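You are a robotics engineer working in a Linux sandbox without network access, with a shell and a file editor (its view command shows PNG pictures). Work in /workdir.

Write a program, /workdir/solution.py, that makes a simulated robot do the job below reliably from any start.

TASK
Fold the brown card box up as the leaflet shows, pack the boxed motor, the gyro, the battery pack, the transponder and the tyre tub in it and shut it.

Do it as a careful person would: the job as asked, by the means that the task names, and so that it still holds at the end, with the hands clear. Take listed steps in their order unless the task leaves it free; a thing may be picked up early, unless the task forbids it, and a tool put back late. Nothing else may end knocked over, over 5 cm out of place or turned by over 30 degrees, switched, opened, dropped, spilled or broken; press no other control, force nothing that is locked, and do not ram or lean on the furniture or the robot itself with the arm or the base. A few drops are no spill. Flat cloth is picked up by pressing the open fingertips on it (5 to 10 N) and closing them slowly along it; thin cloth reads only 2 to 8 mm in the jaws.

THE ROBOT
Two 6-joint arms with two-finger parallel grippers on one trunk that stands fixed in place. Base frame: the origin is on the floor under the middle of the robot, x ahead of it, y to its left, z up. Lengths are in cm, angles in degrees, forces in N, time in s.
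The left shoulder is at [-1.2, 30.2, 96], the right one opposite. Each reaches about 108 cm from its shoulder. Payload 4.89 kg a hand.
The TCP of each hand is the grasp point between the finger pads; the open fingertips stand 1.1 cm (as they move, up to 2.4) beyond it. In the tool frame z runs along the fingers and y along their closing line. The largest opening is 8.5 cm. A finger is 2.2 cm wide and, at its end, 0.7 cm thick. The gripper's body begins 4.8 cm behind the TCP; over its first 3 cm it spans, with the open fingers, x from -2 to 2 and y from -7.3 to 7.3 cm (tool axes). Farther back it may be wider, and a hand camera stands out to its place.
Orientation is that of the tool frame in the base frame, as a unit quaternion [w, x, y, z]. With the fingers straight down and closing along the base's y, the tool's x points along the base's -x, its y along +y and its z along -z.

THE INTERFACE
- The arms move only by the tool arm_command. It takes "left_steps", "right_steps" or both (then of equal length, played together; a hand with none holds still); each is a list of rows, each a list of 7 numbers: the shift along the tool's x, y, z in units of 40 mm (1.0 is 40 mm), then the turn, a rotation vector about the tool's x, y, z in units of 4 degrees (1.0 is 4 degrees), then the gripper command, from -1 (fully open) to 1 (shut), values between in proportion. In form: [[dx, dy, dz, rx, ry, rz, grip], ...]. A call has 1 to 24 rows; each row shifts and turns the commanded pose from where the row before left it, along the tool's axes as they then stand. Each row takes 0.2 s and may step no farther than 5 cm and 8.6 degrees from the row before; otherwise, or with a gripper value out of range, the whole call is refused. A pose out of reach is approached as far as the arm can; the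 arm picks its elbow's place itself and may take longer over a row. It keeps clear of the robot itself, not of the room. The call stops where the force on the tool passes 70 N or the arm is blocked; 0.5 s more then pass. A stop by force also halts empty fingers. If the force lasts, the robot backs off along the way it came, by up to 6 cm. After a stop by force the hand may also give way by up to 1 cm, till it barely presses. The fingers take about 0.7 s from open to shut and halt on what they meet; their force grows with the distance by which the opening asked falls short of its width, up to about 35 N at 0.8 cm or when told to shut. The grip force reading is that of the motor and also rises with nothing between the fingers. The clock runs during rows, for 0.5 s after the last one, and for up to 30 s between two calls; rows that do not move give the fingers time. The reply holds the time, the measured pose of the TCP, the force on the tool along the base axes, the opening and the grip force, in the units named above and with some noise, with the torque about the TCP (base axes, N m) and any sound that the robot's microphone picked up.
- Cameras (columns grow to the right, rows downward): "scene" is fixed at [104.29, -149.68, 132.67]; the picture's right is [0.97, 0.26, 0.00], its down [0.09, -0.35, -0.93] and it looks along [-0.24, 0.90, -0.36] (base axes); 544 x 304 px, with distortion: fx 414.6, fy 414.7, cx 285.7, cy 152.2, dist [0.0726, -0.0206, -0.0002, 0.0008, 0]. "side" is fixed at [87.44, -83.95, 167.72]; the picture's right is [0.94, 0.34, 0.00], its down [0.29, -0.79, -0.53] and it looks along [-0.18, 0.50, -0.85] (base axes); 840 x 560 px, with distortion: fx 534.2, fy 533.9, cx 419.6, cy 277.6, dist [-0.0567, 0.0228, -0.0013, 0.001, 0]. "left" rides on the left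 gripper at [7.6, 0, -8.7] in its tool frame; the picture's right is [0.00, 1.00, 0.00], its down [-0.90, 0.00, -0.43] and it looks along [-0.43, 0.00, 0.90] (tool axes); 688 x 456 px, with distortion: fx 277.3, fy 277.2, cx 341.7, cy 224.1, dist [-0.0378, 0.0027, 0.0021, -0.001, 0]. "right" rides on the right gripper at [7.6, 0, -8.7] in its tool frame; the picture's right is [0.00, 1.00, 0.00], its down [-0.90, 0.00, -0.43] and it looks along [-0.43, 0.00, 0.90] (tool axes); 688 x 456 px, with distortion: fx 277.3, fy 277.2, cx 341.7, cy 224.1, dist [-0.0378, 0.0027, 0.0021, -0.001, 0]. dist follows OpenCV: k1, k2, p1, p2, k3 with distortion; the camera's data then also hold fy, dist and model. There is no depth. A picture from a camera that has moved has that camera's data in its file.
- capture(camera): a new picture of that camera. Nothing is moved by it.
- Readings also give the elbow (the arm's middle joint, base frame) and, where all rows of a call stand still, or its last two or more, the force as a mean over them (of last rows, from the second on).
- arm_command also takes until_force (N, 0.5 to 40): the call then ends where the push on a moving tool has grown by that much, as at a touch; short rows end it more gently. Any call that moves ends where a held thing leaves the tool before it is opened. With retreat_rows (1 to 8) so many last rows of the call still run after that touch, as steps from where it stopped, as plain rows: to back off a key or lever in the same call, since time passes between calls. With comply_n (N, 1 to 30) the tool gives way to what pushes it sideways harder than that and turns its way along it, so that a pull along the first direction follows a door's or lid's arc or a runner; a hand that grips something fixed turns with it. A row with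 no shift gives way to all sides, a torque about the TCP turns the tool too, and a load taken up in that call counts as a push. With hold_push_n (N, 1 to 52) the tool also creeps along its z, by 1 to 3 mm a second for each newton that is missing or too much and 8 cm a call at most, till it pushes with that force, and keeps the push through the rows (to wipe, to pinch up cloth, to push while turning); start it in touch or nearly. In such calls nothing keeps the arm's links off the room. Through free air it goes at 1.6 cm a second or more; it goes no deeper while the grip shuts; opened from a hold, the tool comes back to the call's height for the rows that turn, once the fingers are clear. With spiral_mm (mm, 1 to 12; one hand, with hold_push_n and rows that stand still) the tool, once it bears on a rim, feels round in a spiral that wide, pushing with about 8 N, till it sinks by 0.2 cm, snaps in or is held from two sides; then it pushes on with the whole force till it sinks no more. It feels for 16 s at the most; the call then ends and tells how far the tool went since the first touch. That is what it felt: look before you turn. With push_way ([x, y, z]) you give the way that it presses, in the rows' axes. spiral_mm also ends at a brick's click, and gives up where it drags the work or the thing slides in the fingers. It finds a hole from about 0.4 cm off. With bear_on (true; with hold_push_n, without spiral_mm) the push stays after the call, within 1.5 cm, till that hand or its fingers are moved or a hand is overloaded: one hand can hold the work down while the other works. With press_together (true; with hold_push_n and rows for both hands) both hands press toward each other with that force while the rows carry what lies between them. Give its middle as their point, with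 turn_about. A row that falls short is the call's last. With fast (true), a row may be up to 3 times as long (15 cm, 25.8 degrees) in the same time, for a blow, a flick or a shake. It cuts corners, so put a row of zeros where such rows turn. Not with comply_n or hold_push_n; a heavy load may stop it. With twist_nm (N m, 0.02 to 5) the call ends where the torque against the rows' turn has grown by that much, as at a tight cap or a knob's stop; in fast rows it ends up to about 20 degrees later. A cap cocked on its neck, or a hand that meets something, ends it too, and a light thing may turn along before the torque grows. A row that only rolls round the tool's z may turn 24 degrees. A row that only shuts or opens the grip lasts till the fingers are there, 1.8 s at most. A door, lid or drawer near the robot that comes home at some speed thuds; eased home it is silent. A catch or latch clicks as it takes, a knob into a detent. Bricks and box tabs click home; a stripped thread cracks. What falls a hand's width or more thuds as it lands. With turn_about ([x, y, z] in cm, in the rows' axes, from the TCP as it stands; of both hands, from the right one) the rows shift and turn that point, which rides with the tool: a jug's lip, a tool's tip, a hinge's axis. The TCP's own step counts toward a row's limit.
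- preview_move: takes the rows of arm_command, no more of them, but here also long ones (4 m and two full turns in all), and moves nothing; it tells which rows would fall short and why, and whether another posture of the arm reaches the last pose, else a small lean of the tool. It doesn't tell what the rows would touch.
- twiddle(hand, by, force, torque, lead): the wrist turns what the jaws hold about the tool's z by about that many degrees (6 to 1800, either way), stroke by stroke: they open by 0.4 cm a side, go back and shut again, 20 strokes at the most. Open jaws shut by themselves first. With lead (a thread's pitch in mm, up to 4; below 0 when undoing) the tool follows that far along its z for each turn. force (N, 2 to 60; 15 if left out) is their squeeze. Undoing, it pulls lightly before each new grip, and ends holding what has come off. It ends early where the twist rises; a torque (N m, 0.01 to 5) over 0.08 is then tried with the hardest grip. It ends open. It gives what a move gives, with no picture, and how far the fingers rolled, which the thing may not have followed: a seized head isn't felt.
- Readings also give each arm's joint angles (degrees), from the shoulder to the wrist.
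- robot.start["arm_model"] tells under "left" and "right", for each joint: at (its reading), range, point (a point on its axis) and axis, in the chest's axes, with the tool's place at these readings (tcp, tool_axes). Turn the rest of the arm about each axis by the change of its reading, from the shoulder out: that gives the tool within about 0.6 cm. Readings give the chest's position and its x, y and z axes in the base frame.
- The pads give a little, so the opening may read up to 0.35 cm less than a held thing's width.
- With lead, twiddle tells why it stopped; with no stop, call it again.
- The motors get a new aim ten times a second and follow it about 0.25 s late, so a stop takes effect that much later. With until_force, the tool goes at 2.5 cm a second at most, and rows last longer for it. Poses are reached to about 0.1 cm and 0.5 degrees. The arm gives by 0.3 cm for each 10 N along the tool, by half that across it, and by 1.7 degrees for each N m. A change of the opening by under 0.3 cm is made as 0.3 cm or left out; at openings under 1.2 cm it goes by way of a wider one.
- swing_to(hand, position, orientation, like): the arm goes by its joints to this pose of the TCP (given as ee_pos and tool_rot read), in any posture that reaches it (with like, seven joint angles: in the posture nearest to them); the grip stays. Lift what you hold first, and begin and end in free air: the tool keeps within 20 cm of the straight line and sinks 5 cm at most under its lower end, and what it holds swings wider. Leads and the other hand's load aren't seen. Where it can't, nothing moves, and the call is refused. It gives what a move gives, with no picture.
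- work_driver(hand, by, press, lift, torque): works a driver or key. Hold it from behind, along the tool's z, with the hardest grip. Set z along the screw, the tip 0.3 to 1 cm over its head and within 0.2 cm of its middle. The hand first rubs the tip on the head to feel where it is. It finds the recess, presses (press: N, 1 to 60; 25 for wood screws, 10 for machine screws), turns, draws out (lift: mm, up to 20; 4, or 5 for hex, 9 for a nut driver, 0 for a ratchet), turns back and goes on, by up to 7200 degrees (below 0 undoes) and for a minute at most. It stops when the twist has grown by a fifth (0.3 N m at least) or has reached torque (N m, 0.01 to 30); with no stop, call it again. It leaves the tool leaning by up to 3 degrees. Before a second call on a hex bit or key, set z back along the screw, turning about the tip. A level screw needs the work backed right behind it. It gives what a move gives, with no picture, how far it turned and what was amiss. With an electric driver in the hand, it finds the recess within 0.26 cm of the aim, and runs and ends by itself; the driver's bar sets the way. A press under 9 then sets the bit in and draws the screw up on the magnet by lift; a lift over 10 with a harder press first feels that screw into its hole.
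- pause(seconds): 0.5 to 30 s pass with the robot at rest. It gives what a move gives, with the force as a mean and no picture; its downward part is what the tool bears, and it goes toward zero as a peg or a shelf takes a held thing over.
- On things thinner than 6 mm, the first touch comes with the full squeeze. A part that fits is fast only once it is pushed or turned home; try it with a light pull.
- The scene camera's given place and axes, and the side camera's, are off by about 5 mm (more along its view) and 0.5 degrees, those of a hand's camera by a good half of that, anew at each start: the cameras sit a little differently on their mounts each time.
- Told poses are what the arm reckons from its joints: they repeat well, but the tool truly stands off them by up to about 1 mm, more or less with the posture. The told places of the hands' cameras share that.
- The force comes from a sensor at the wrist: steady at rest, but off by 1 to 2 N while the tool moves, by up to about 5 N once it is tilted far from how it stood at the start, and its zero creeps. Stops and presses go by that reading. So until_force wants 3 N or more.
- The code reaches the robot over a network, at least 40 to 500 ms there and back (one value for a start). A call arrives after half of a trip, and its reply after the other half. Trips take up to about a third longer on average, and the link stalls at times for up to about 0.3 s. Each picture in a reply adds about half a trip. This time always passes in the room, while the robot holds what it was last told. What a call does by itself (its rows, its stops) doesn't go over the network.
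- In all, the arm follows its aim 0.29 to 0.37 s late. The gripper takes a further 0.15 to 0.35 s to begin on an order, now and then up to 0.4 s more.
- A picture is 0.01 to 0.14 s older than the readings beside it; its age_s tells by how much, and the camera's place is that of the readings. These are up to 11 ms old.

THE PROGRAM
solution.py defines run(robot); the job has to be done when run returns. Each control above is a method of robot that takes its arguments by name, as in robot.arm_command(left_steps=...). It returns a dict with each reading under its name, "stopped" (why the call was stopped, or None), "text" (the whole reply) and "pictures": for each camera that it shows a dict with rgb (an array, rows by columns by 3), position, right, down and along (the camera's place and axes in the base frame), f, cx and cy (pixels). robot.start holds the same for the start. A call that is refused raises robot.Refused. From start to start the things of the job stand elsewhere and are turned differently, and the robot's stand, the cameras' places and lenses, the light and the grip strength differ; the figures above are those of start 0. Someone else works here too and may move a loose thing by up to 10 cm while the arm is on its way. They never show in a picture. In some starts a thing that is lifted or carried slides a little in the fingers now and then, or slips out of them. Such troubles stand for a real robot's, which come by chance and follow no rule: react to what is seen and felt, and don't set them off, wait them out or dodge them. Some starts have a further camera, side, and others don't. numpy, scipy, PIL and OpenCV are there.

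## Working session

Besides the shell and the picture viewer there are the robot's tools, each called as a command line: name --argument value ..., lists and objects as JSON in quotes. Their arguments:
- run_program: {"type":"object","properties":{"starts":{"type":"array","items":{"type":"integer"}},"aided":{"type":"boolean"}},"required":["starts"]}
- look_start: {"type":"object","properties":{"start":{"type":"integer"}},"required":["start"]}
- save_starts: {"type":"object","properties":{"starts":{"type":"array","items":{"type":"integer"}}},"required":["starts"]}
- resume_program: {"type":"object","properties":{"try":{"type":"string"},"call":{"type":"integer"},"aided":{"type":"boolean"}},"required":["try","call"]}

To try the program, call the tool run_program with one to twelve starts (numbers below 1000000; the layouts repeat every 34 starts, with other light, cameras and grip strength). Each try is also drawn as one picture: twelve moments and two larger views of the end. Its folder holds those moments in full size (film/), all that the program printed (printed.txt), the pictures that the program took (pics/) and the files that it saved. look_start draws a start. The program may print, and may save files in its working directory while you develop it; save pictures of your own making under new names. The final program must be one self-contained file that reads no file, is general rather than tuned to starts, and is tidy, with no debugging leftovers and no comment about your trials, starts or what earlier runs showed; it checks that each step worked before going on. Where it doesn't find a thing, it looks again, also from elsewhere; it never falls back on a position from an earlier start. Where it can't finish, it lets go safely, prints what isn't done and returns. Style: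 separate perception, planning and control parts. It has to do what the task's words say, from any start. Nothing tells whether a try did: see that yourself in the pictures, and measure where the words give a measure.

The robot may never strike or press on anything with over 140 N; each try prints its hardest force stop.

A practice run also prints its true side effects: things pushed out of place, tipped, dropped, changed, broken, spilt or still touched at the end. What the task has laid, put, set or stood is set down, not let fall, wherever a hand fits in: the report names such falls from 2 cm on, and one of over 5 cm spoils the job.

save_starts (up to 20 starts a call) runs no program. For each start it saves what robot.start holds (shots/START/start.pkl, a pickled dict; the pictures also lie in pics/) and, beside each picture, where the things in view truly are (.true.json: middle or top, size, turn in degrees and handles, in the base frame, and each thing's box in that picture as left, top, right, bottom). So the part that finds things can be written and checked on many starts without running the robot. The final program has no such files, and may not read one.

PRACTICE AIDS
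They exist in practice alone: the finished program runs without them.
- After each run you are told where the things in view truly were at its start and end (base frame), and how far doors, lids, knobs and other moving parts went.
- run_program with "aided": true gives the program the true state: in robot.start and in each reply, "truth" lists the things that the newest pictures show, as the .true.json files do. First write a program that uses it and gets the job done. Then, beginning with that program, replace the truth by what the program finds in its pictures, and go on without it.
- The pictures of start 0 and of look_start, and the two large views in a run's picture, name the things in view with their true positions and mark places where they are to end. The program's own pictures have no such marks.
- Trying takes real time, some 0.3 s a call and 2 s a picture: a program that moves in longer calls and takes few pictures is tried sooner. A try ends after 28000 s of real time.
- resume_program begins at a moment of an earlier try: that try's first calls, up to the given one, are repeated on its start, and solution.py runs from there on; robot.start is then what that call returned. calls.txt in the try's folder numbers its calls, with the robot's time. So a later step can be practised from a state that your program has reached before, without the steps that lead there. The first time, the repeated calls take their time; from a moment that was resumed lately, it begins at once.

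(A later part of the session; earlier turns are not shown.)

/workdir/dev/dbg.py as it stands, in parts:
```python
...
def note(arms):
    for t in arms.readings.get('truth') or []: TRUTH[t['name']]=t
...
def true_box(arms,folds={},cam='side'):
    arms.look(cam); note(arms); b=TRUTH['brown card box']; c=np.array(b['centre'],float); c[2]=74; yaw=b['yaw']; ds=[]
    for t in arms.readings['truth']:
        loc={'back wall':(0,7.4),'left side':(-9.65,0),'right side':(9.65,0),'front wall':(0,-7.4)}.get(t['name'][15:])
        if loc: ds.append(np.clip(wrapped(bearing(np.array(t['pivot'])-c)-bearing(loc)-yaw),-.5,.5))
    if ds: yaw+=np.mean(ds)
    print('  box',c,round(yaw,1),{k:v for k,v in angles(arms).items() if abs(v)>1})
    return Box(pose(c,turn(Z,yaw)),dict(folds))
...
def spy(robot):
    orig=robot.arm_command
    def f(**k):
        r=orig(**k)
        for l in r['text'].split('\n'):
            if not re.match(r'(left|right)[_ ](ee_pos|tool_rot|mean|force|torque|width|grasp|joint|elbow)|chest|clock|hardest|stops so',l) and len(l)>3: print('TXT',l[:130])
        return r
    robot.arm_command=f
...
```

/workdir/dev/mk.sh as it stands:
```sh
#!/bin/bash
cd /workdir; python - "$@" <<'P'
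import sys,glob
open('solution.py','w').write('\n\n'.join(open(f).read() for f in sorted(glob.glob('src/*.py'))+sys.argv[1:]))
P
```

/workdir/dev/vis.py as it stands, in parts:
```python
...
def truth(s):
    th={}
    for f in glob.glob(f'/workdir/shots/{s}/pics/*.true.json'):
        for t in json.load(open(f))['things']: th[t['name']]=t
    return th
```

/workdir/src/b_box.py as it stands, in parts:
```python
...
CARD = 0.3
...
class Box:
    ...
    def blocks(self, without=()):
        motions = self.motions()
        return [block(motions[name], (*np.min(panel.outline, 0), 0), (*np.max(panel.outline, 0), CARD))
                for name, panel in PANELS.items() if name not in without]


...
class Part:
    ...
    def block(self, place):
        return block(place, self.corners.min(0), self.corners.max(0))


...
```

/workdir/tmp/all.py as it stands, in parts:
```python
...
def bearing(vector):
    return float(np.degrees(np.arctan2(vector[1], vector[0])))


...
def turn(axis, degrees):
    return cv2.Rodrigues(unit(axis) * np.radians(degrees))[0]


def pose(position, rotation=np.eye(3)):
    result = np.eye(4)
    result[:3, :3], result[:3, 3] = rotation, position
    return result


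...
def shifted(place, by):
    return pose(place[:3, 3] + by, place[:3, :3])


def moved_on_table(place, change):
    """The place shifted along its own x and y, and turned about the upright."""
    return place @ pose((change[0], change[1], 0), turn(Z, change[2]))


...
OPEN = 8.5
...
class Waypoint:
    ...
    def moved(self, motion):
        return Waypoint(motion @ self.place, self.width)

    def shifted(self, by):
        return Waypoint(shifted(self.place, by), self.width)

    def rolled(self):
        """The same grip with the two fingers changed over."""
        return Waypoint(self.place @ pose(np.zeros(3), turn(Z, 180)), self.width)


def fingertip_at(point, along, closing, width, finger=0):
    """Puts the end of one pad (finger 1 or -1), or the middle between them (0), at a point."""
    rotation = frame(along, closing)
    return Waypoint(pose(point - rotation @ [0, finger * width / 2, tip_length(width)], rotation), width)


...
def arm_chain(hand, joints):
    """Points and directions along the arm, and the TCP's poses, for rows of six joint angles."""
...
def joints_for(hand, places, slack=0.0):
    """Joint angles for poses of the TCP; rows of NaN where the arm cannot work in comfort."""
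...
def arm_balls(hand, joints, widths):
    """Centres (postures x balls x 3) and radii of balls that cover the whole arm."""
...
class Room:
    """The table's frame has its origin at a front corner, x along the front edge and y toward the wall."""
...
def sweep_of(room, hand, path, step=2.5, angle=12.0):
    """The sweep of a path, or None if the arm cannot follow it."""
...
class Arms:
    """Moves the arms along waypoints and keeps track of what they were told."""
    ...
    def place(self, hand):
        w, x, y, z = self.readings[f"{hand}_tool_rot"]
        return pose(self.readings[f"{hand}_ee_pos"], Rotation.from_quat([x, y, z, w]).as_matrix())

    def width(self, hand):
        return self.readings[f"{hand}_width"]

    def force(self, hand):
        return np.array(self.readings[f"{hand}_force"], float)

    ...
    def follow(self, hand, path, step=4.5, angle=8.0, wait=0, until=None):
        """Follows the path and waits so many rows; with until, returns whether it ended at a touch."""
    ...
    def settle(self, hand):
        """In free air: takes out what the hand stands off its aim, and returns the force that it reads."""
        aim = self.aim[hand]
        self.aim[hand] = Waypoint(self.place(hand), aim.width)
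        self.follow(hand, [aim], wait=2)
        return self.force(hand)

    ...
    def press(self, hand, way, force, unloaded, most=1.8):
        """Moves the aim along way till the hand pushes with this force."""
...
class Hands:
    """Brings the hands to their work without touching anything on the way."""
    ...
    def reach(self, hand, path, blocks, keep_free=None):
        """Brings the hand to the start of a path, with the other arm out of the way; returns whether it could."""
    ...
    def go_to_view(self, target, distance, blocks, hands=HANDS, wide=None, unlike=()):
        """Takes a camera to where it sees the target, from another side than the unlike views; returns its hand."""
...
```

```bash
cd /workdir; cat > dev/e9.py <<'P'
def run(robot):
    spy(robot)
    arms=Arms(robot); T=pose(74*Z,turn(Z,-45))@pose([20-4.47,15-1.39,0],turn(Z,-.97)); room=Room(T,T@pose((50,32,0))); hands=Hands(arms,room)
    low=[block(T,(0,0,0),(100,50,8))]
    o=robot.arm_command
    def f(**k):
        r=o(**k); print(list(k),len(list(k.values())[0]),r['left_joint angles'],r['right_joint angles'],joints_for('left',[arms.aim['left'].place],8)); return r
    robot.arm_command=f
    print(hands.go_to_view(np.array(TUB),28,low))
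P
python - <<'P'
exec(open('/workdir/dev/ld.py').read())
open('/workdir/dev/e9.py','a').write(f"TUB={truth(20)['tyre tub']['centre']}\n")
P
dev/mk.sh dev/dbg.py dev/e9.py
```

```text
(no output)
```

resume_program --try "039_start20" --call 12 --aided true

```text
start 20: the program crashed; ended at 26 s after 1 calls; force stops 0; side effects: none; picture: runs/040_start20/film.png
truly, at the start (base frame, cm): brown card box middle [74.8, -27.6, 74.1], turned -135.0 degrees; boxed motor middle [111.5, -31.9, 75.2], turned 161.0 degrees; brown card box inside top [74.9, -27.7, 74.3], turned -135.0 degrees; gyro middle [103.0, -57.4, 75.0], turned -35.0 degrees; battery pack middle [111.4, -44.3, 75.2], turned 177.0 degrees; transponder middle [44.2, -3.4, 75.0], turned 112.0 degrees; tyre tub middle [55.9, -12.4, 75.1], turned -160.0 degrees; brown card box left front ear middle [76.2, -11.9, 74.1], turned to -0.0 degrees (shut 90.0, open 0.0); brown card box inner wall middle [63.6, -16.6, 74.1], turned to -0.0 degrees (shut 90.0, open 0.0); card box leaflet middle [89.7, -11.2, 88.5], turned -40.0 degrees; brown card box right side middle [66.2, -36.3, 74.1], turned to 0.0 degrees (shut 90.0, open 0.0); brown card box wall top middle [65.6, -18.6, 74.1], turned to -0.0 degrees (shut 90.0, open 0.0); brown card box right back ear middle [73.3, -43.2, 74.1], turned to 0.0 degrees (shut 90.0, open 0.0); brown card box front wall middle [67.7, -20.6, 74.1], turned to -0.0 degrees (shut 90.0, open 0.0); brown card box right front ear middle [59.1, -29.3, 74.1], turned to -0.0 degrees (shut 90.0, open 0.0); brown card box right lid wing middle [81.0, -49.4, 74.1], turned to 0.0 degrees (shut 90.0, open 0.0)
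truly, at the end (base frame, cm): brown card box middle [74.8, -27.6, 74.1], turned -135.0 degrees; boxed motor middle [111.5, -31.9, 75.2], turned 161.0 degrees; brown card box inside top [74.9, -27.7, 74.3], turned -135.0 degrees; gyro middle [103.0, -57.4, 75.0], turned -35.0 degrees; battery pack middle [111.4, -44.3, 75.2], turned 177.0 degrees; transponder middle [44.2, -3.4, 75.0], turned 112.0 degrees; tyre tub middle [55.9, -12.4, 75.1], turned -160.0 degrees; brown card box left lid wing middle [96.7, -33.5, 74.1], turned to 0.0 degrees (shut 90.0, open 0.0); brown card box lid flap middle [95.0, -47.6, 74.1], turned to 0.0 degrees (shut 90.0, open 0.0); brown card box inner wall middle [63.6, -16.6, 74.1], turned to -0.0 degrees (shut 90.0, open 0.0); brown card box lid middle [88.6, -41.2, 74.1], turned to 0.0 degrees (shut 90.0, open 0.0); brown card box wall top middle [65.6, -18.6, 74.1], turned to -0.0 degrees (shut 90.0, open 0.0); brown card box right front ear middle [59.1, -29.3, 74.1], turned to -0.0 degrees (shut 90.0, open 0.0); brown card box left back ear middle [90.4, -25.9, 74.1], turned to 0.0 degrees (shut 90.0, open 0.0); brown card box front wall middle [67.7, -20.6, 74.1], turned to -0.0 degrees (shut 90.0, open 0.0); brown card box back wall middle [81.9, -34.6, 74.1], turned to -0.0 degrees (shut 90.0, open 0.0)
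truly, parts that move: brown card box left front ear turns from 90 (shut) to 0 (open) degrees: -0 at the start, -0 to -0 on the way, -0 at the end; brown card box inner wall turns from 90 (shut) to 0 (open) degrees: -0 at the start, -0 to -0 on the way, -0 at the end; brown card box right side turns from 90 (shut) to 0 (open) degrees: 0 at the start, 0 to 0 on the way, 0 at the end; brown card box wall top turns from 90 (shut) to 0 (open) degrees: -0 at the start, -0 to -0 on the way, -0 at the end; brown card box right back ear turns from 90 (shut) to 0 (open) degrees: 0 at the start, 0 to 0 on the way, 0 at the end; brown card box front wall turns from 90 (shut) to 0 (open) degrees: -0 at the start, -0 to -0 on the way, -0 at the end; brown card box right front ear turns from 90 (shut) to 0 (open) degrees: -0 at the start, -0 to -0 on the way, -0 at the end; brown card box right lid wing turns from 90 (shut) to 0 (open) degrees: 0 at the start, 0 to 0 on the way, 0 at the end
TXT left hand out of reach, approached as far as the arm can: row 5 (row 5: the arm would meet the other arm; short by 1.6 cm and 0.0 
['left_steps'] 6 [45.2, 39.3, 0.0, 67.6, 103.8, 101.1, -74.6] [-7.9, 69.7, 0.0, 20.2, 109.4, 77.6, 113.9] [[ 46.8   23.94  92.74 113.34 101.03 -72.94]]
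Traceback (most recent call last):
  File "solution.py", line 1461, in run
    print(hands.go_to_view(np.array(TUB),28,low))
          ~~~~~~~~~~~~~~~~^^^^^^^^^^^^^^^^^^^^^^
  File "solution.py", line 1317, in go_to_view
    if self.reach(hand, [view], blocks, sight_balls(view, target)):
       ~~~~~~~~~~^^^^^^^^^^^^^^^^^^^^^^^^^^^^^^^^^^^^^^^^^^^^^^^^^
  File "solution.py", line 1302, in reach
    if self.try_travel(hand, path[0], blocks):
       ~~~~~~~~~~~~~~~^^^^^^^^^^^^^^^^^^^^^^^
  File "solution.py", line 1283, in try_travel
    self.arms.follow(hand, path)
    ~~~~~~~~~~~~~~~~^^^^^^^^^^^^
  File "solution.py", line 1230, in follow
    raise Trouble(f"the {hand} arm was stopped: {stopped}")
<run_path>.Trouble: the left arm was stopped: out of reach
```

```bash
cd /workdir; cat > tmp/t10.py <<'P'
exec(open('/workdir/dev/ld.py').read())
for ql in ([45.2,39.3,67.6,103.8,101.1,-74.6],[45.01,42.33,62.61,101.93,101.1,-74.7]):
  a=arm_balls('left',np.array([ql]),8.5); b=arm_balls('right',np.array([[-7.9,69.7,20.2,109.4,77.6,113.9]]),8.5)
  d=np.linalg.norm(a[0][0][:,None]-b[0][0][None],axis=2)-a[1][:,None]-b[1][None]
  for k in np.argsort(d.ravel())[:4]:
    i,j=np.unravel_index(k,d.shape); print(i,j,d[i,j].round(1),a[0][0][i],a[1][i],b[0][0][j],b[1][j])
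print(len(a[1])); print(arm_chain('left',np.array([ql]))[:2],arm_chain('right',np.array([[-7.9,69.7,20.2,109.4,77.6,113.9]]))[:2])
P
python tmp/t10.py
```

```text
14 34 4.0 [ 49.43 -19.39 112.34] 4.1 [ 47.41 -33.61 110.74] 6.4
15 34 4.4 [ 48.96 -20.21 116.94] 4.1 [ 47.41 -33.61 110.74] 6.4
13 34 5.0 [ 49.87 -18.61 107.93] 4.1 [ 47.41 -33.61 110.74] 6.4
16 34 5.3 [ 48.68 -20.69 119.69] 4.1 [ 47.41 -33.61 110.74] 6.4
14 34 3.0 [ 51.1  -20.71 112.17] 4.1 [ 47.41 -33.61 110.74] 6.4
15 34 3.4 [ 50.63 -21.53 116.78] 4.1 [ 47.41 -33.61 110.74] 6.4
13 34 4.1 [ 51.55 -19.94 107.76] 4.1 [ 47.41 -33.61 110.74] 6.4
16 34 4.3 [ 50.35 -22.01 119.52] 4.1 [ 47.41 -33.61 110.74] 6.4
42
(array([[ 26.23,  21.76, 127.42]]), array([[ 53.01,  -5.03, 117.31]])) (array([[ 45.48, -47.48, 110.74]]), array([[ 84.31, -52.87, 110.81]]))
```

View /workdir/runs/040_start20/film.png

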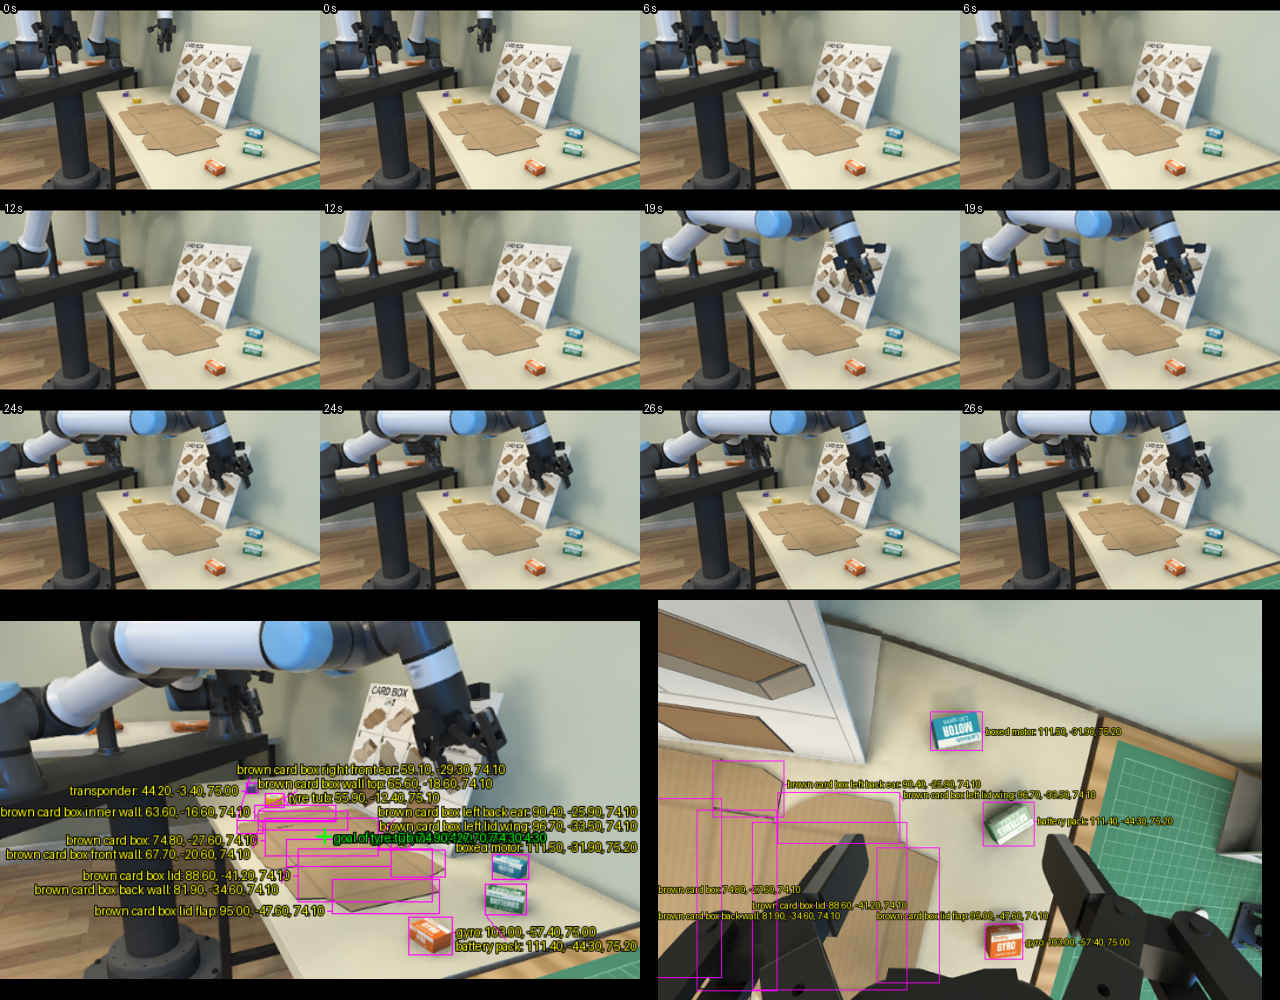

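```bash
cd /workdir; for r in 029 031 036; do echo "## $r"; awk '/^def run/{p=1} p' runs/${r}_start0/solution.py; done; cat dev/feas.py; grep -v "^ *$" runs/036_start0/printed.txt | cut -c1-150 | head -60
```

```text
## 029
def run(robot):
    arms=Arms(robot); room=room45(); hands=Hands(arms,room); note(arms)
    box=true_box(arms)
    for s in SIDES:
        p=PANELS[s]
        edge_fold(hands,box,Crease(p.hinge,p.outward,5.15),s,166,FLOOR,watch=(s+' side',s+' front ear',s+' back ear'))
        box=true_box(arms,{**box.folds,s:89})
    for e in ENDS:
        for s in SIDES:
            ear_fold(hands,box,s,e); box=box.folded({f'{s} {e} ear':88})
    box=true_box(arms,box.folds)
## 031
def run(robot):
    arms=Arms(robot); room=room45(); hands=Hands(arms,room); note(arms); resume_hold(hands,'left')
    box=Box(pose([63.3,-24.0,74],turn(Z,42.0)),{}); hand='right'
    def J(w,z,off=0.): return FRONT_CREASE.pad((.15+off,z),0,w)
    path=[J(4.6,2.3,.2),J(4.6,.75,.2),J(3.6,.75),J(2.8,.75),J(2.2,.8),J(1.6,.9),J(1.0,.9),Waypoint(J(1.0,.9).place,0.)]
    rolled=gap(path[0].moved(box.place).place,arms.place(hand))[1]>90
    path=placer(box,rolled)(path)
    staged(arms,box,hand,path,(2,4,5,6,7,8),FW,step=.4,angle=3)
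    arms.grip(hand,3); sn(arms,box,*FW)
## 036
def run(robot):
    spy(robot)
    arms=Arms(robot); room=room45(); hands=Hands(arms,room); note(arms); resume_hold(hands,'left')
    arms.follow('right',[arms.aim['right'].shifted(10*Z)],step=2)
    box=true_box(arms,BUILT)
    for n,L,s,to,z0 in(('left wing',4.4,21,178,.12),('right wing',4.4,21,178,-.04),('flap',4.3,0,110,-.04)):
        p=PANELS[n]
        edge_fold(hands,box,Crease(p.hinge*((1,0,1) if s else 1),p.outward,L,s),n,to,LID,watch=LW,z0=z0)
        box=true_box(arms,{**box.folds,n:sprung_back(min(to,170))})
    spots=[(x,y) for x in(-3,0,3) for y in(-3,0,2)]
    path=lid_lift_stroke(58)
    hand,_,rolled=hands.prepare(box,[path],spots,blocks_of(box,[{'back':b} for b in(0,45)]),box.blocks())
    staged(arms,box,hand,placer(box,rolled)(path),(13,18),LW,step=1.2,angle=4)
    box=box.folded({'back':21}); path=raise_lid_stroke()
    hand,_,rolled=hands.prepare(box,[path],spots,blocks_of(box,[{'back':b,'lid':l} for b,l in((45,0),(90,0),(90,30))]),box.blocks())
    staged(arms,box,hand,placer(box,rolled)(path),(17,),LW,step=1.2,angle=4)
    hands.let_go()
    box=true_box(arms,{**box.folds,'back':43,'lid':10})
    closing(hands,box)
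import sys,time; sys.path.insert(0,'/workdir/dev')
from fake import *
m=load(); globals().update(m.__dict__)
def edge_path(cr,to,push=None):
    push=push or cr.push_over(to)
    return [cr.pad((cr.length+1,FREE_HEIGHT)),cr.pad((cr.length+.8,.7)),*cr.lift(),*push,push[-1].shifted(6*Z)]
def steps():
    f={}
    for s in SIDES:
        p=PANELS[s]; yield s,[edge_path(Crease(p.hinge,p.outward,5.15,y),166) for y in(0,)],FLOOR,[{**f,s:a} for a in(0,90,155)]; f[s]=78
    for e in ENDS:
        for s in SIDES:
            n=f'{s} {e} ear'; yield n,[ear_stroke(s,e)],FLOOR,[{**f,s:88,n:a} for a in(0,90,130,163)]; f[n]=88
    yield 'top',[edge_path(ROLL_CREASE,156)],FLOOR,[{**f,'top':a} for a in(0,90,150)]; f['top']=80
    yield 'front',[edge_path(FRONT_CREASE,50)],FLOOR,[{**f,'front':50}]
    yield 'roll',[roll_over_stroke()],FLOOR,[{**f,'front':90,'top':a,'inner':b} for a,b in((80,4),(90,50))]
    f.update(front=90,top=90,inner=90,left=90,right=90)
    for n,L,s,to in(('left wing',4.4,21,178),('right wing',4.4,21,178),('flap',4.3,0,110)):
        p=PANELS[n]; yield n,[edge_path(Crease(p.hinge*((1,0,1) if s else 1),p.outward,L,s),to)],LID,[{**f,n:a} for a in(0,90,to)]; f[n]=sprung_back(to)
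    yield 'lid',[lid_lift_stroke(56)],[(x,y) for x in(-3,0,3) for y in(-3,0,2)],[{**f,'back':b} for b in(0,45,72)]
def closing(room,box):
    best=(-9,'')
    for A in HANDS:
      for ra in(0,1):
        P=placer(box,ra)
        ws=[sweep_of(room,A,P(q)) for q in(lower_lid_stroke(),[astride_lid(l) for l in(55,67)],[astride_lid(l) for l in(67,79)],[astride_lid(l) for l in(79,94)])]
        if not all(ws): continue
        for L in(15,25,35):
          for rb in(0,1):
            p=FRONT_CREASE.shut_fingers((.1,5.5),L); b=on_flap(77,100,2.1,L)
            ts=[sweep_of(room,other(A),placer(box,rb)(q)) for q in([p.shifted(9*Z),p],[p,p.shifted(Z-5*Y),on_flap(66,42,3.3,L,off=.7)],[on_flap(66,42,3.3,L,off=.7),on_flap(66,103,2.8,L),b],[b.shifted(-2*Y),b.shifted(-5*Y+3*Z)])]
            if all(ts): best=max(best,(min(*[min(w.room,t.room,ball_clearance(t.balls,w.balls).min()) for w,t in zip(ws,ts)],3)-abs(L-25)/100,A[0].upper()+str(L)))
    return best
def room_of(stand,d):
    T=pose(heading(90-stand)*(14.5+d)+74*Z,turn(Z,-stand)); return Room(T,T@pose([70,35.7,0]))
def check(stand,d,u,v,yaw,quick=True):
    room=room_of(stand,d)
    box=Box(room.table@pose([u,v,0],turn(Z,90+yaw)),{}); out=[]
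    S=list(steps())
    for n,paths,spots,states in S:
        placed=[[p.moved(box.place) for p in path] for path in paths]; placed+=[[p.rolled() for p in path] for path in placed]
        ws=[w for w in(sweep_of(room,h,p) for h in HANDS for p in placed) if w and w.room>LEAST_ROOM]
        out.append(f"{max(w.room for w in ws):4.1f}" if ws else ' XX ')
    if ' XX ' not in out and not quick:
      out=[]
      for n,paths,spots,states in S:
        placed=[[p.moved(box.place) for p in path] for path in paths]; placed+=[[p.rolled() for p in path] for path in placed]
        blocks=sum((box.folded(f).blocks(without=('floor','lid','back')) for f in states),[])
        try:
            w,p=plan_held_work(room,box,placed,spots,blocks,None)
            out.append(f"{w.hand[0].upper()}{min(w.room,hold_room(room,other(w.hand),[p],blocks,w)[0],9.9):.1f}")
        except Trouble: out.append(' -- ')
      out.append('%.1f%s'%closing(room,box))
    return out
if len(sys.argv)>1:
    t=time.time(); import sys
    for a in eval(sys.argv[1]):
        o=check(*a)
        if ' XX ' not in o or len(sys.argv)>2: print(*a[:5],' '.join(o),flush=True)
    print(time.time()-t)
  box [ 63.4 -24.1  74. ] 42.0 {'right back ear': 91, 'left back ear': 88, 'wall top': 82, 'inner wall': 97, 'front wall': 90, 'right side': 89, 'left
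left wing hold left tip[ 4.   18.99  0.77] err[ 0.03 -0.02  1.25] F[-3.4 10.  30. ] w0.0
edge True fz0.1 right tip[-8.99 20.99  0.51] err[-0.27 -0.01 -0.06] F[-8.3  0.7  1.6] w8.58
edge off -0.32
lift right tip[-7.41 20.98  3.67] err[-0.22 -0.01  0.09] F[-8.6  1.2  4.8] w8.58
     >> [0, 0, 0, 21, 0] shift [0.14 0.01 0.2 ] 0.0 0
23 right tip[-3.86 20.98  0.92] err[ 0.05 -0.02  0.3 ] F[-1.4  1.4  7.9] w4.0
     >> [0, 0, 0, 172, 0] shift [0.14 0.01 0.2 ] 0.0 0
     >> [0, 0, 0, 92, 0] shift [0.14 0.01 0.2 ] 0.0 0
  box [ 63.5 -24.   74. ] 41.8 {'left lid wing': 92, 'right back ear': 91, 'left back ear': 88, 'right side': 89, 'left side': 89}
right wing hold right tip[ 0.02 16.    1.14] err[ 0.03 -0.02  0.94] F[-4.8  4.1 28.5] w0.0
edge True fz1.6 left tip[ 9.17 20.98  0.41] err[ 0.33 -0.02  0.  ] F[10.5  0.5  0.6] w8.58
edge off -0.13
lift left tip[ 7.63 20.95  3.67] err[ 0.25 -0.05  0.09] F[8.4 1.1 2.8] w8.58
     >> [0, 0, 0, 92, 22] shift [-0.07 -0.07  0.2 ] 0.2 0
23 left tip[ 4.06 20.95  0.83] err[-0.05 -0.05  0.21] F[0.9 3.1 5.5] w4.06
     >> [0, 0, 0, 92, 172] shift [-0.07 -0.07  0.2 ] 0.2 0
     >> [0, 0, 0, 92, 92] shift [-0.07 -0.07  0.2 ] 0.2 0
  box [ 63.5 -24.1  74. ] 41.7 {'left back ear': 88, 'right lid wing': 92, 'right back ear': 91, 'left lid wing': 92, 'left side': 89, 'right side': 8
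flap hold right tip[ 0.09 16.05  1.14] err[ 0.04 -0.05  0.94] F[-4.5  3.1 28.7] w0.0
edge True fz0.4 left tip[ 0.02 26.31  0.42] err[0.02 0.28 0.01] F[0.3 9.2 1.7] w8.58
edge off 0.02
lift left tip[ 0.02 24.83  3.48] err[ 0.02  0.27 -0.02] F[0.8 9.1 3.7] w8.58
     >> [0, 0, 19, 92, 92] shift [ 0.15 -0.13  0.2 ] 0.3 0
14 left tip[-0.01 22.84  3.25] err[-0.    0.1   0.02] F[0.2 2.8 2.3] w5.6
     >> [0, 0, 103, 92, 92] shift [ 0.15 -0.13  0.2 ] 0.3 0
     >> [0, 0, 56, 92, 92] shift [ 0.15 -0.13  0.2 ] 0.3 0
  box [ 63.7 -24.1  74. ] 41.8 {'left back ear': 88, 'right back ear': 91, 'lid flap': 56, 'left lid wing': 92, 'right lid wing': 92, 'left side': 89,
13 left tip[ 0.04 21.32 14.62] err[ 0.03 -0.17 -0.04] F[ 1.6 -3.  -4.2] w0.29
     >> [36, 9, 47, None, None] shift [-0.  -0.   0.1] 0.2 0
18 left tip[ 0.03 27.4  14.08] err[ 0.02 -0.1   0.03] F[ 0.8  0.6 -0.5] w4.0
     >> [12, 0, 52, None, None] shift [ 0.07 -0.07  0.1 ] 0.2 0
17 left tip[-0.03 23.96 13.03] err[-0.04 -0.03  0.11] F[ 0.6  2.6 -1.3] w0.0
     >> [38, 8, 52, None, None] shift [ 0.07 -0.07  0.1 ] 0.2 0
  box [ 63.8 -24.1  74. ] 41.7 {'lid flap': 52, 'wall top': 83, 'inner wall': 96, 'lid': 8, 'front wall': 90, 'left back ear': 89, 'left side': 89, 'r
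hold right tip[ 0.03 -7.79  5.3 ] err[ 0.04 -0.2   1.31] F[-4.   0.6 29.9] w0.0
7 left tip[0.05 2.6  9.68] err[0.05 0.03 0.04] F[-0.1  3.3  1. ] w0.0
     >> [90, 48, 52, 92, 92] shift [ 0.07 -0.07  0.4 ] 0.3 2
     >> [90, 46, 52, 92, 92] shift [ 0.1  -0.49  0.1 ] 0.3 0
2 left tip[0.08 1.64 8.36] err[ 0.09 -0.02  0.05] F[1.  2.7 2.6] w0.0
     >> [90, 60, 52, 92, 92] shift [ 0.11 -0.63  0.1 ] 0.3 0
clear 6.012324261126919
4 right tip[ 0.   -8.57  8.22] err[ 0.01 -0.05 -0.  ] F[-0.3 -1.6  0.6] w0.0
     >> [90, 60, 89, 92, 92] shift [ 0.11 -0.63  0.1 ] 0.3 0
7 right tip[ 0.02 -6.98  7.39] err[ 0.03 -0.07  0.01] F[-1.3 -2.4  0.7] w0.0
     >> [90, 61, 111, 92, 92] shift [ 0.11 -0.63  0.1 ] 0.3 0
 left tip[0.08 1.68 8.33] err[0.08 0.01 0.02] F[0.7 3.7 0.9] w0.0
 right tip[ 0.02 -7.18  6.53] err[ 0.03 -0.08 -0.03] F[-0.9 -1.6  0.4] w0.0
     >> [90, 64, 111, 92, 92] shift [ 0.11 -0.63  0.1 ] 0.3 0
 right tip[ 0.02 -7.27  5.64] err[ 0.03 -0.04 -0.08] F[-0.4 -1.8  0.6] w0.0
     >> [90, 68, 111, 92, 92] shift [ 0.11 -0.63  0.1 ] 0.3 0
     >> [90, 72, 65, 92, 92] shift [ 0.11 -0.63  0.1 ] 0.3 0
4 left tip[0.09 0.95 6.25] err[0.09 0.1  0.79] F[ 1.1  5.9 14.2] w0.0
     >> [90, 86, 36, 92, 92] shift [ 0.04 -0.71  0.1 ] 0.3 0
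6 left tip[ 0.09  0.9  12.1 ] err[ 0.09 -0.01  0.05] F[ 0.7  1.7 -1. ] w0.0
     >> [86, 75, 62, 92, 92] shift [ 0.05 -0.85  0.1 ] 0.3 0
     >> [86, 75, 62, 92, 92] shift [ 0.05 -0.85  0.1 ] 0.3 0
```

```bash
cd /workdir; cat dev/e3.py dev/e4.py dev/e5.py; grep -v "^ *$" runs/029_start0/printed.txt | cut -c1-130 | head -34;  grep -v "^ *$" runs/030_start0/printed.txt | cut -c1-130 | head -40;  grep -v "^ *$" runs/031_start0/printed.txt | cut -c1-130 | head -24
```

```text
def run(robot):
    g=Rig(robot)
    B=pose([64.4,-18.5,74],rot(Z,44.3)); X,Y=B[:3,0],B[:3,1]
    al=np.radians(-6); zd=-Z*np.cos(al)-X*np.sin(al)
    F=lambda x,z: tp(P(B,x,-2,z),zd,y=X,w=8.5,off=(0,-4.25,0))
    g.go(right=F(-15.6,3),gr=-1,hold=2); st(g,B,'right','free'); g.go(right=F(-15.4,0.02),step=1,hold=3)
    g.go(left=up(g.cmd["left"],-.5),step=.3,hold=2); st(g,B,"left")
    g.go(right=F(-14.1,.07),step=.2,hold=3); st(g,B,'right','   ')
    T=g.cmd['right']; last=0
    A=lambda a: sh(T,X*5.15*(1-np.cos(np.radians(a)))+Z*5.15*np.sin(np.radians(a)))
    for th in (8,12,16,20,25,30,36,44):
        g.go(right=[A(a) for a in np.linspace(last,th,3)[1:]],step=.3,hold=1); st(g,B,'right',th); ang(g,'left side'); last=th
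        if th>8 and g.angles()['left side']<th*.55: break
    g.go(right=sh(g.cmd['right'],-X*1.5+Z*1),hold=3); ang(g,'left side')
def run(robot):
    g=Rig(robot)
    T=pose([55,5,105],frame(-Z,y=[1,0,0]))
    g.go(left=T)
    c=np.array([55,5,110.])
    g.go(right=cam_pose(c+[0,-30,0],c,-Z),gr=1)
    for w in(8.5,4,0):
        g.go(gl=gcmd(w),hold=5); g.snap('right'); print(g.last['left_ee_pos'],g.last['left_tool_rot'])
    g.go(left=pose([55,5,105],frame(-Z,y=[0,1,0]))); g.snap('right'); print(g.last['left_ee_pos'],g.last['left_tool_rot'])
def run(robot):
    arms=Arms(robot); room=room45(); hands=Hands(arms,room); note(arms); resume_hold(hands,'right')
    box=true_box(arms,{'left':71,'right':71,**{f'{s} {e} ear':88 for s in SIDES for e in ENDS}})
    edge_fold(hands,box,ROLL_CREASE,'top',152,FLOOR,press=6,states=[{'top':a} for a in(0,90,150)],watch=FW,marks=(9,))
    box=box.folded({'top':80})
    edge_fold(hands,box,FRONT_CREASE,'front',0,FLOOR,press=10,states=[{'front':50}],watch=FW,wide=3)
    box=box.folded({'front':24})
    path=roll_over_stroke()
    hand,_,rolled=hands.prepare(box,[path],FLOOR,blocks_of(box,[{'front':90,'top':a,'inner':b} for a,b in((80,4),(90,50))]),box.blocks())
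    path=placer(box,rolled)(path); print(len(path))
    staged(arms,box,hand,path,(10,12,15,17,19,21,23,24),FW,step=.6,angle=3)
    arms.grip(hand,4); arms.follow(hand,[arms.aim[hand].shifted(8*Z)],step=2); sn(arms,box,*FW,cam=hand)
  box [ 62.8 -23.7  74. ] 41.9 {}
left hold left tip[ 5.03 -0.08  0.77] err[ 0.04 -0.06  1.49] F[-0.4  8.5 26.9] w0.0
edge True fz0.3 right tip[-10.29  -0.02   0.27] err[-0.27 -0.02 -0.14] F[-8.6  0.2 -0.1] w8.58
edge off -0.18
lift right tip[-8.43 -0.05  4.19] err[-0.19 -0.05  0.02] F[-6.2  0.1  1.7] w8.58
     >> [22, 0, 0] shift [ 0.15 -0.13  0.1 ] 0.1 0
21 right tip[-3.99 -0.05  2.18] err[-0.08 -0.03  0.76] F[-6.2  2.4 17.4] w4.13
     >> [153, -50, -50] shift [ 0.15 -0.13  0.1 ] 0.1 0
     >> [80, -28, -28] shift [ 0.15 -0.13  0.1 ] 0.1 0
  box [ 63.  -23.7  74. ] 41.8 {'left side': 80, 'left back ear': -28, 'left front ear': -28}
right hold right tip[ 0.03 -3.46  1.11] err[0.04 0.02 1.09] F[-3.5  4.3 31.9] w0.0
edge True fz2.2 left tip[10.41  0.03  0.47] err[0.4  0.03 0.06] F[ 9.  -0.4 -0.1] w8.51
edge off -0.22
lift left tip[8.54 0.02 4.35] err[0.34 0.01 0.18] F[7.8 0.5 2.7] w8.58
     >> [22, 0, 0] shift [ 0.  -0.   0.1] 0.2 0
21 left tip[ 4.21 -0.    2.35] err[ 0.32 -0.    0.93] F[ 6.5  5.6 16.2] w4.13
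     >> [149, -33, -33] shift [ 0.  -0.   0.1] 0.2 0
     >> [78, -17, -17] shift [ 0.  -0.   0.1] 0.2 0
  box [ 63.  -23.7  74. ] 41.9 {'right side': 78, 'left side': 80, 'right front ear': -17, 'left front ear': -28, 'right back ear'
left front ear 19 right tip[-9.56 -4.47  3.3 ] err[-0.05 -0.    0.1 ] F[-0.  -0.6  0.6] w1.44
     >> [86, 165] shift [ 0.01 -0.14  0.1 ] 0.1 0
     >> [80, 88] shift [ 0.01 -0.14  0.1 ] 0.1 0
right front ear 19 right tip[ 9.5  -4.41  3.28] err[-0.    0.07  0.08] F[-0.3 -0.5 -0.8] w1.41
     >> [87, 165] shift [ 0.01 -0.14  0.1 ] 0.1 0
     >> [78, 89] shift [ 0.01 -0.14  0.1 ] 0.1 0
left back ear 19 left tip[-9.62  4.51  3.17] err[-0.12  0.05 -0.03] F[ 0.5  1.6 -0.6] w1.44
     >> [85, 163] shift [ 0.08 -0.21  0.1 ] 0.1 0
     >> [80, 89] shift [ 0.08 -0.21  0.1 ] 0.1 0
right back ear 19 left tip[9.46 4.49 3.24] err[-0.05  0.01  0.04] F[0.7 1.7 0.6] w1.22
     >> [90, 165] shift [ 0.09 -0.35  0.1 ] 0.1 0
     >> [79, 91] shift [ 0.09 -0.35  0.1 ] 0.1 0
  box [ 63.3 -23.9  74. ] 41.9 {'left front ear': 88, 'right back ear': 91, 'right front ear': 89, 'left side': 80, 'right side': 
  box [ 63.3 -23.9  74. ] 41.9 {'left front ear': 88, 'right back ear': 91, 'right front ear': 89, 'left side': 80, 'right side': 
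top hold left tip[0.01 3.5  0.31] err[0.   0.04 1.57] F[-0.1  7.9 28.8] w0.0
edge True fz3.6 right tip[  0.06 -13.81   0.56] err[ 0.07 -0.31  0.1 ] F[ 0.2 -4.7  1.6] w8.51
edge off -0.26
lift right tip[  0.08 -11.75   4.82] err[ 0.08 -0.4   0.22] F[-0.6 -7.   3.5] w8.58
     >> [0, 14, 0, None, 79, 88, 89] shift [0.  0.  0.1] 0.1 0
20 right tip[ 0.06 -6.6   2.41] err[ 0.06 -0.2   0.16] F[-0.3 -2.7  2.3] w4.06
     >> [3, 146, 9, None, 79, 94, 93] shift [0.  0.  0.1] 0.1 0
     >> [1, 78, 2, 80, 79, None, 89] shift [0.  0.  0.1] 0.1 0
front hold left tip[-0.01  3.48  0.57] err[-0.01  0.01  1.6 ] F[ 0.   7.5 27.9] w0.0
edge True fz2.2 right tip[ 0.07 -8.38  0.52] err[ 0.06 -0.37  0.11] F[-0.7 -8.4  2.9] w8.51
edge off -0.06
lift right tip[ 0.03 -6.44  4.44] err[ 0.02 -0.27  0.19] F[ 1.1 -6.4  3.1] w8.58
     >> [22, 78, 1, 80, None, 88, 89] shift [0.  0.  0.1] 0.1 0
25
10 right tip[ 0.01 -5.84  6.7 ] err[ 0.01 -0.14 -0.04] F[-1.1 -3.5 -2. ] w8.51
     >> [68, 78, 1, 80, None, 88, 89] shift [0.  0.  0.1] 0.1 0
12 right tip[ 0.03 -5.1   7.37] err[ 0.03 -0.24  0.03] F[ 0.  -4.5 -0.5] w8.51
     >> [84, 70, 1, 80, None, 97, 99] shift [0.  0.  0.1] 0.1 0
13 right tip[ 0.03 -5.91  6.06] err[ 0.03 -0.18  0.07] F[-0.6 -2.7  1.9] w5.41
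     >> [86, 64, 1, 81, None, 97, 99] shift [0.  0.  0.1] 0.1 0
16 right tip[ 0.04 -5.39  4.77] err[ 0.03 -0.12  0.02] F[-0.7 -0.9  1.7] w4.86
     >> [90, 86, 4, None, 88, 104, 108] shift [0.  0.  0.1] 0.1 0
18 right tip[ 0.07 -5.36  4.31] err[ 0.06 -0.02  0.46] F[-3.6  4.1 13.3] w4.54
     >> [89, 89, 12, None, 92, 103, 106] shift [0.  0.  0.1] 0.1 0
20 right tip[ 0.06 -5.75  3.01] err[ 0.06 -0.06 -0.  ] F[ 2.2 -3.5 -1.1] w3.71
     >> [89, 96, 32, None, 90, 91, 91] shift [-0.07 -0.07  0.1 ] 0.1 0
22 right tip[ 0.03 -6.24  2.69] err[ 0.02 -0.04  0.29] F[ 1.1 -0.1  6.3] w2.82
     >> [90, 98, 46, None, 90, 91, 91] shift [-0.07 -0.07  0.1 ] 0.1 0
24 right tip[ 0.   -6.58  2.54] err[-0.    0.18  0.48] F[-1.1  5.7 10.1] w1.98
     >> [90, 98, 59, None, 90, 90, 90] shift [-0.07 -0.07  0.1 ] 0.1 0
25 right tip[ 0.03 -6.72  2.56] err[0.02 0.3  0.5 ] F[-0.5  8.5 12.7] w1.89
     >> [89, 96, 64, None, 90, 90, 90] shift [-0.07 -0.07  0.1 ] 0.1 0
     >> [88, 96, 44, None, 90, 90, 90] shift [-0.07 -0.07  0.1 ] 0.1 0
2 right tip[-0.03 -5.82  0.38] err[-0.02 -0.33 -0.37] F[-0.4  0.3  3.5] w4.61
     >> [88, 96, 44, None, 90, 90, 90] shift [-0.   0.   0.1] 0.0 0
4 right tip[-0.   -6.16  0.51] err[-0.   -0.02 -0.25] F[ 0.3  0.  -5.2] w2.88
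     >> [89, 97, 60, None, 90, 90, 90] shift [ 0.07 -0.07  0.1 ] 0.0 0
5 right tip[ 0.03 -6.34  0.82] err[0.04 0.09 0.  ] F[-0.4  4.5 -0.8] w2.56
     >> [89, 96, 64, None, 90, 90, 90] shift [ 0.07 -0.07  0.1 ] 0.0 0
6 right tip[ 0.01 -6.56  0.86] err[ 0.01  0.16 -0.06] F[-0.4  7.9  1.3] w2.24
     >> [89, 87, 77, None, 89, 90, 90] shift [ 0.07 -0.07  0.1 ] 0.0 0
7 right tip[ 0.02 -7.02  0.93] err[0.03 0.01 0.03] F[0.3 3.2 0.5] w1.31
     >> [90, 70, 105, None, 88, 90, 90] shift [ 0.01 -0.14  0.1 ] 0.0 0
8 right tip[ 0.   -7.23  0.94] err[ 0.01 -0.19  0.04] F[ 0.7 -1.9  0.7] w0.93
     >> [90, 72, 108, None, 88, 90, 90] shift [ 0.01 -0.14  0.1 ] 0.0 0
     >> [90, 82, 97, None, 89, 90, 90] shift [ 0.01 -0.14  0.1 ] 0.0 0
```

```bash
cd /workdir; cat > dev/e9.py <<'P'
def run(robot):
    arms=Arms(robot); room=Room(pose(74*Z,turn(Z,-45))@pose([20,15,0]),pose(74*Z,turn(Z,-45))@pose([70,49.8,0])); hands=Hands(arms,room); note(arms)
    hands.travel=lambda h,a,b:hands.reach(h,[a],b)
    box=true_box(arms)
    for ch,f,step,ang in (((0,0,15),15,1.5,2),((0,0,-15),15,1.5,6),((0,-8,12),15,1.5,6),((0,8,-12),15,4,8),((0,-8,12),35,.6,6),((0,8,-12),6,1.5,6)):
        goal=moved_on_table(box.place,ch); hand='right'
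        p=fingertip_at(np.array([0,0,CARD]),-Z,X,OPEN)
        opts=[sweep_of(room,hand,[q.moved(box.place).shifted(8*Z),q.moved(box.place),q.moved(goal)]) for q in(p,p.rolled())]
        w=max((o for o in opts if o),key=lambda o:o.room); a,b,c=w.path
        hands.travel(hand,a,box.blocks())
        arms.follow(hand,[b.shifted(.6*Z)],step=2.5,wait=2); f0=arms.settle(hand)
        arms.follow(hand,[b.shifted(-.1*Z)],step=.3,wait=3); arms.press(hand,-Z,f,f0); f1=arms.force(hand)-f0
        c=c.shifted((arms.aim[hand].place[2,3]-c.place[2,3])*Z)
        arms.follow(hand,[c],step=step,angle=ang,wait=2); f2=arms.force(hand)-f0; w=arms.width(hand)
        arms.follow(hand,[c.shifted(8*Z)],step=2.5)
        nb=true_box(arms); M=np.linalg.inv(box.place)@nb.place; print(ch,f,step,ang,'->',M[:2,3],round(bearing(M[:3,0]),1),f1,f2,w); box=nb
P
dev/mk.sh dev/dbg.py dev/e9.py
```

```text
(no output)
```

resume_program --try "021_start0" --call 38 --aided true

```text
start 0: the program crashed; ended at 135 s after 43 calls; force stops 1, the hardest at 70 N; side effects: parcel is still touched; parcel good tag was dropped, not set down; picture: runs/041_start0/film.png
truly, at the start (base frame, cm): brown card box middle [80.3, -33.7, 74.1], turned 41.0 degrees; boxed motor middle [106.7, -54.8, 75.2], turned 19.0 degrees; brown card box inside top [80.2, -33.6, 74.3], turned 41.0 degrees; gyro middle [102.7, -35.6, 75.0], turned 107.0 degrees; battery pack middle [97.3, -52.7, 75.2], turned 117.0 degrees; transponder middle [43.2, 2.0, 75.0], turned 131.0 degrees; tyre tub middle [45.0, -9.5, 75.1], turned 168.0 degrees; brown card box lid flap middle [61.7, -12.1, 74.1], turned to 0.0 degrees (shut 90.0, open 0.0); brown card box lid middle [67.6, -19.0, 74.1], turned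 to 0.0 degrees (shut 90.0, open 0.0); brown card box right lid wing middle [75.9, -11.5, 74.1], turned to 0.0 degrees (shut 90.0, open 0.0); brown card box left lid wing middle [59.0, -26.0, 74.1], turned to 0.0 degrees (shut 90.0, open 0.0); card box leaflet middle [89.8, -9.1, 88.5], turned -45.0 degrees; brown card box back wall middle [73.8, -26.1, 74.1], turned to -0.0 degrees (shut 90.0, open 0.0); brown card box left back ear middle [64.6, -34.1, 74.1], turned to 0.0 degrees (shut 90.0, open 0.0); brown card box right back ear middle [83.1, -18.2, 74.1], turned to 0.0 degrees (shut 90.0, open 0.0); brown card box left side middle [71.0, -41.7, 74.1], turned to 0.0 degrees (shut 90.0, open 0.0)
truly, at the end (base frame, cm): brown card box middle [63.6, -24.5, 74.1], turned 42.0 degrees; boxed motor middle [106.7, -54.8, 75.2], turned 19.0 degrees; brown card box inside top [63.5, -24.4, 74.3], turned 42.0 degrees; gyro middle [102.7, -35.6, 75.0], turned 107.0 degrees; battery pack middle [97.3, -52.7, 75.2], turned 117.0 degrees; transponder middle [56.2, 20.2, 75.0], turned 134.0 degrees; tyre tub middle [61.4, 10.1, 75.1], turned 166.0 degrees; brown card box front wall middle [70.2, -32.0, 74.2], turned to 0.5 degrees (shut 90.0, open 0.0); brown card box back wall middle [57.0, -17.1, 74.2], turned to 0.2 degrees (shut 90.0, open 0.0); brown card box right side middle [72.7, -16.4, 74.2], turned to 0.7 degrees (shut 90.0, open 0.0); brown card box left side middle [54.5, -32.6, 74.2], turned to 0.5 degrees (shut 90.0, open 0.0); brown card box wall top middle [72.2, -34.1, 74.2], turned to -0.0 degrees (shut 90.0, open 0.0); brown card box inner wall middle [74.1, -36.2, 74.2], turned to 0.0 degrees (shut 90.0, open 0.0); brown card box right front ear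 middle [79.4, -23.9, 74.2], turned to 0.6 degrees (shut 90.0, open 0.0); brown card box left front ear middle [61.2, -40.1, 74.2], turned to 0.4 degrees (shut 90.0, open 0.0); brown card box right back ear middle [66.1, -9.0, 74.2], turned to 0.4 degrees (shut 90.0, open 0.0)
truly, parts that move: brown card box lid flap turns from 90 (shut) to 0 (open) degrees: 0 at the start, 0 to 0 on the way, 0 at the end; brown card box lid turns from 90 (shut) to 0 (open) degrees: 0 at the start, 0 to 0.1 on the way, -0 at the end; brown card box right lid wing turns from 90 (shut) to 0 (open) degrees: 0 at the start, 0 to 0.4 on the way, 0.4 at the end; brown card box left lid wing turns from 90 (shut) to 0 (open) degrees: 0 at the start, 0 to 0.6 on the way, 0.6 at the end; brown card box back wall turns from 90 (shut) to 0 (open) degrees: -0 at the start, -0.1 to 0.2 on the way, 0.2 at the end; brown card box left back ear turns from 90 (shut) to 0 (open) degrees: 0 at the start, 0 to 0.6 on the way, 0.6 at the end; brown card box right back ear turns from 90 (shut) to 0 (open) degrees: 0 at the start, 0 to 0.4 on the way, 0.4 at the end; brown card box left side turns from 90 (shut) to 0 (open) degrees: 0 at the start, 0 to 0.5 on the way, 0.5 at the end
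  box [ 62.8 -23.7  74. ] 41.9 {}
  box [ 62.7 -23.6  74. ] 41.9 {}
(0, 0, 15) 15 1.5 2 -> [-0.01  0.14] 0.0 [-1.9  0.2 14. ] [ 1.4  0.5 12.1] 8.67
  box [ 62.7 -23.5  74. ] 41.4 {}
(0, 0, -15) 15 1.5 6 -> [0.07 0.07] -0.5 [-3.4 -1.  14.2] [-1.  -2.9 13.6] 8.67
  box [ 66.7 -28.   74. ] 45.6 {}
(0, -8, 12) 15 1.5 6 -> [ 0.03 -6.02] 4.3 [-3.7 -0.6 16.4] [-2.8  1.9  8.1] 8.8
  box [ 62.7 -23.7  74. ] 40.7 {}
(0, 8, -12) 15 4 8 -> [0.27 5.87] -4.9 [-4.4 -0.6 16.3] [ 2.8 -3.1  9.7] 8.77
Traceback (most recent call last):
  File "solution.py", line 1466, in run
    arms.follow(hand,[c],step=step,angle=ang,wait=2); f2=arms.force(hand)-f0; w=arms.width(hand)
    ~~~~~~~~~~~^^^^^^^^^^^^^^^^^^^^^^^^^^^^^^^^^^^^^
  File "solution.py", line 1230, in follow
    raise Trouble(f"the {hand} arm was stopped: {stopped}")
<run_path>.Trouble: the right arm was stopped: stopped in row 5 (right hand): the force on the tool passed its limit at 70 N (the readings are from after the stop); the commanded pose is now the measured one
```

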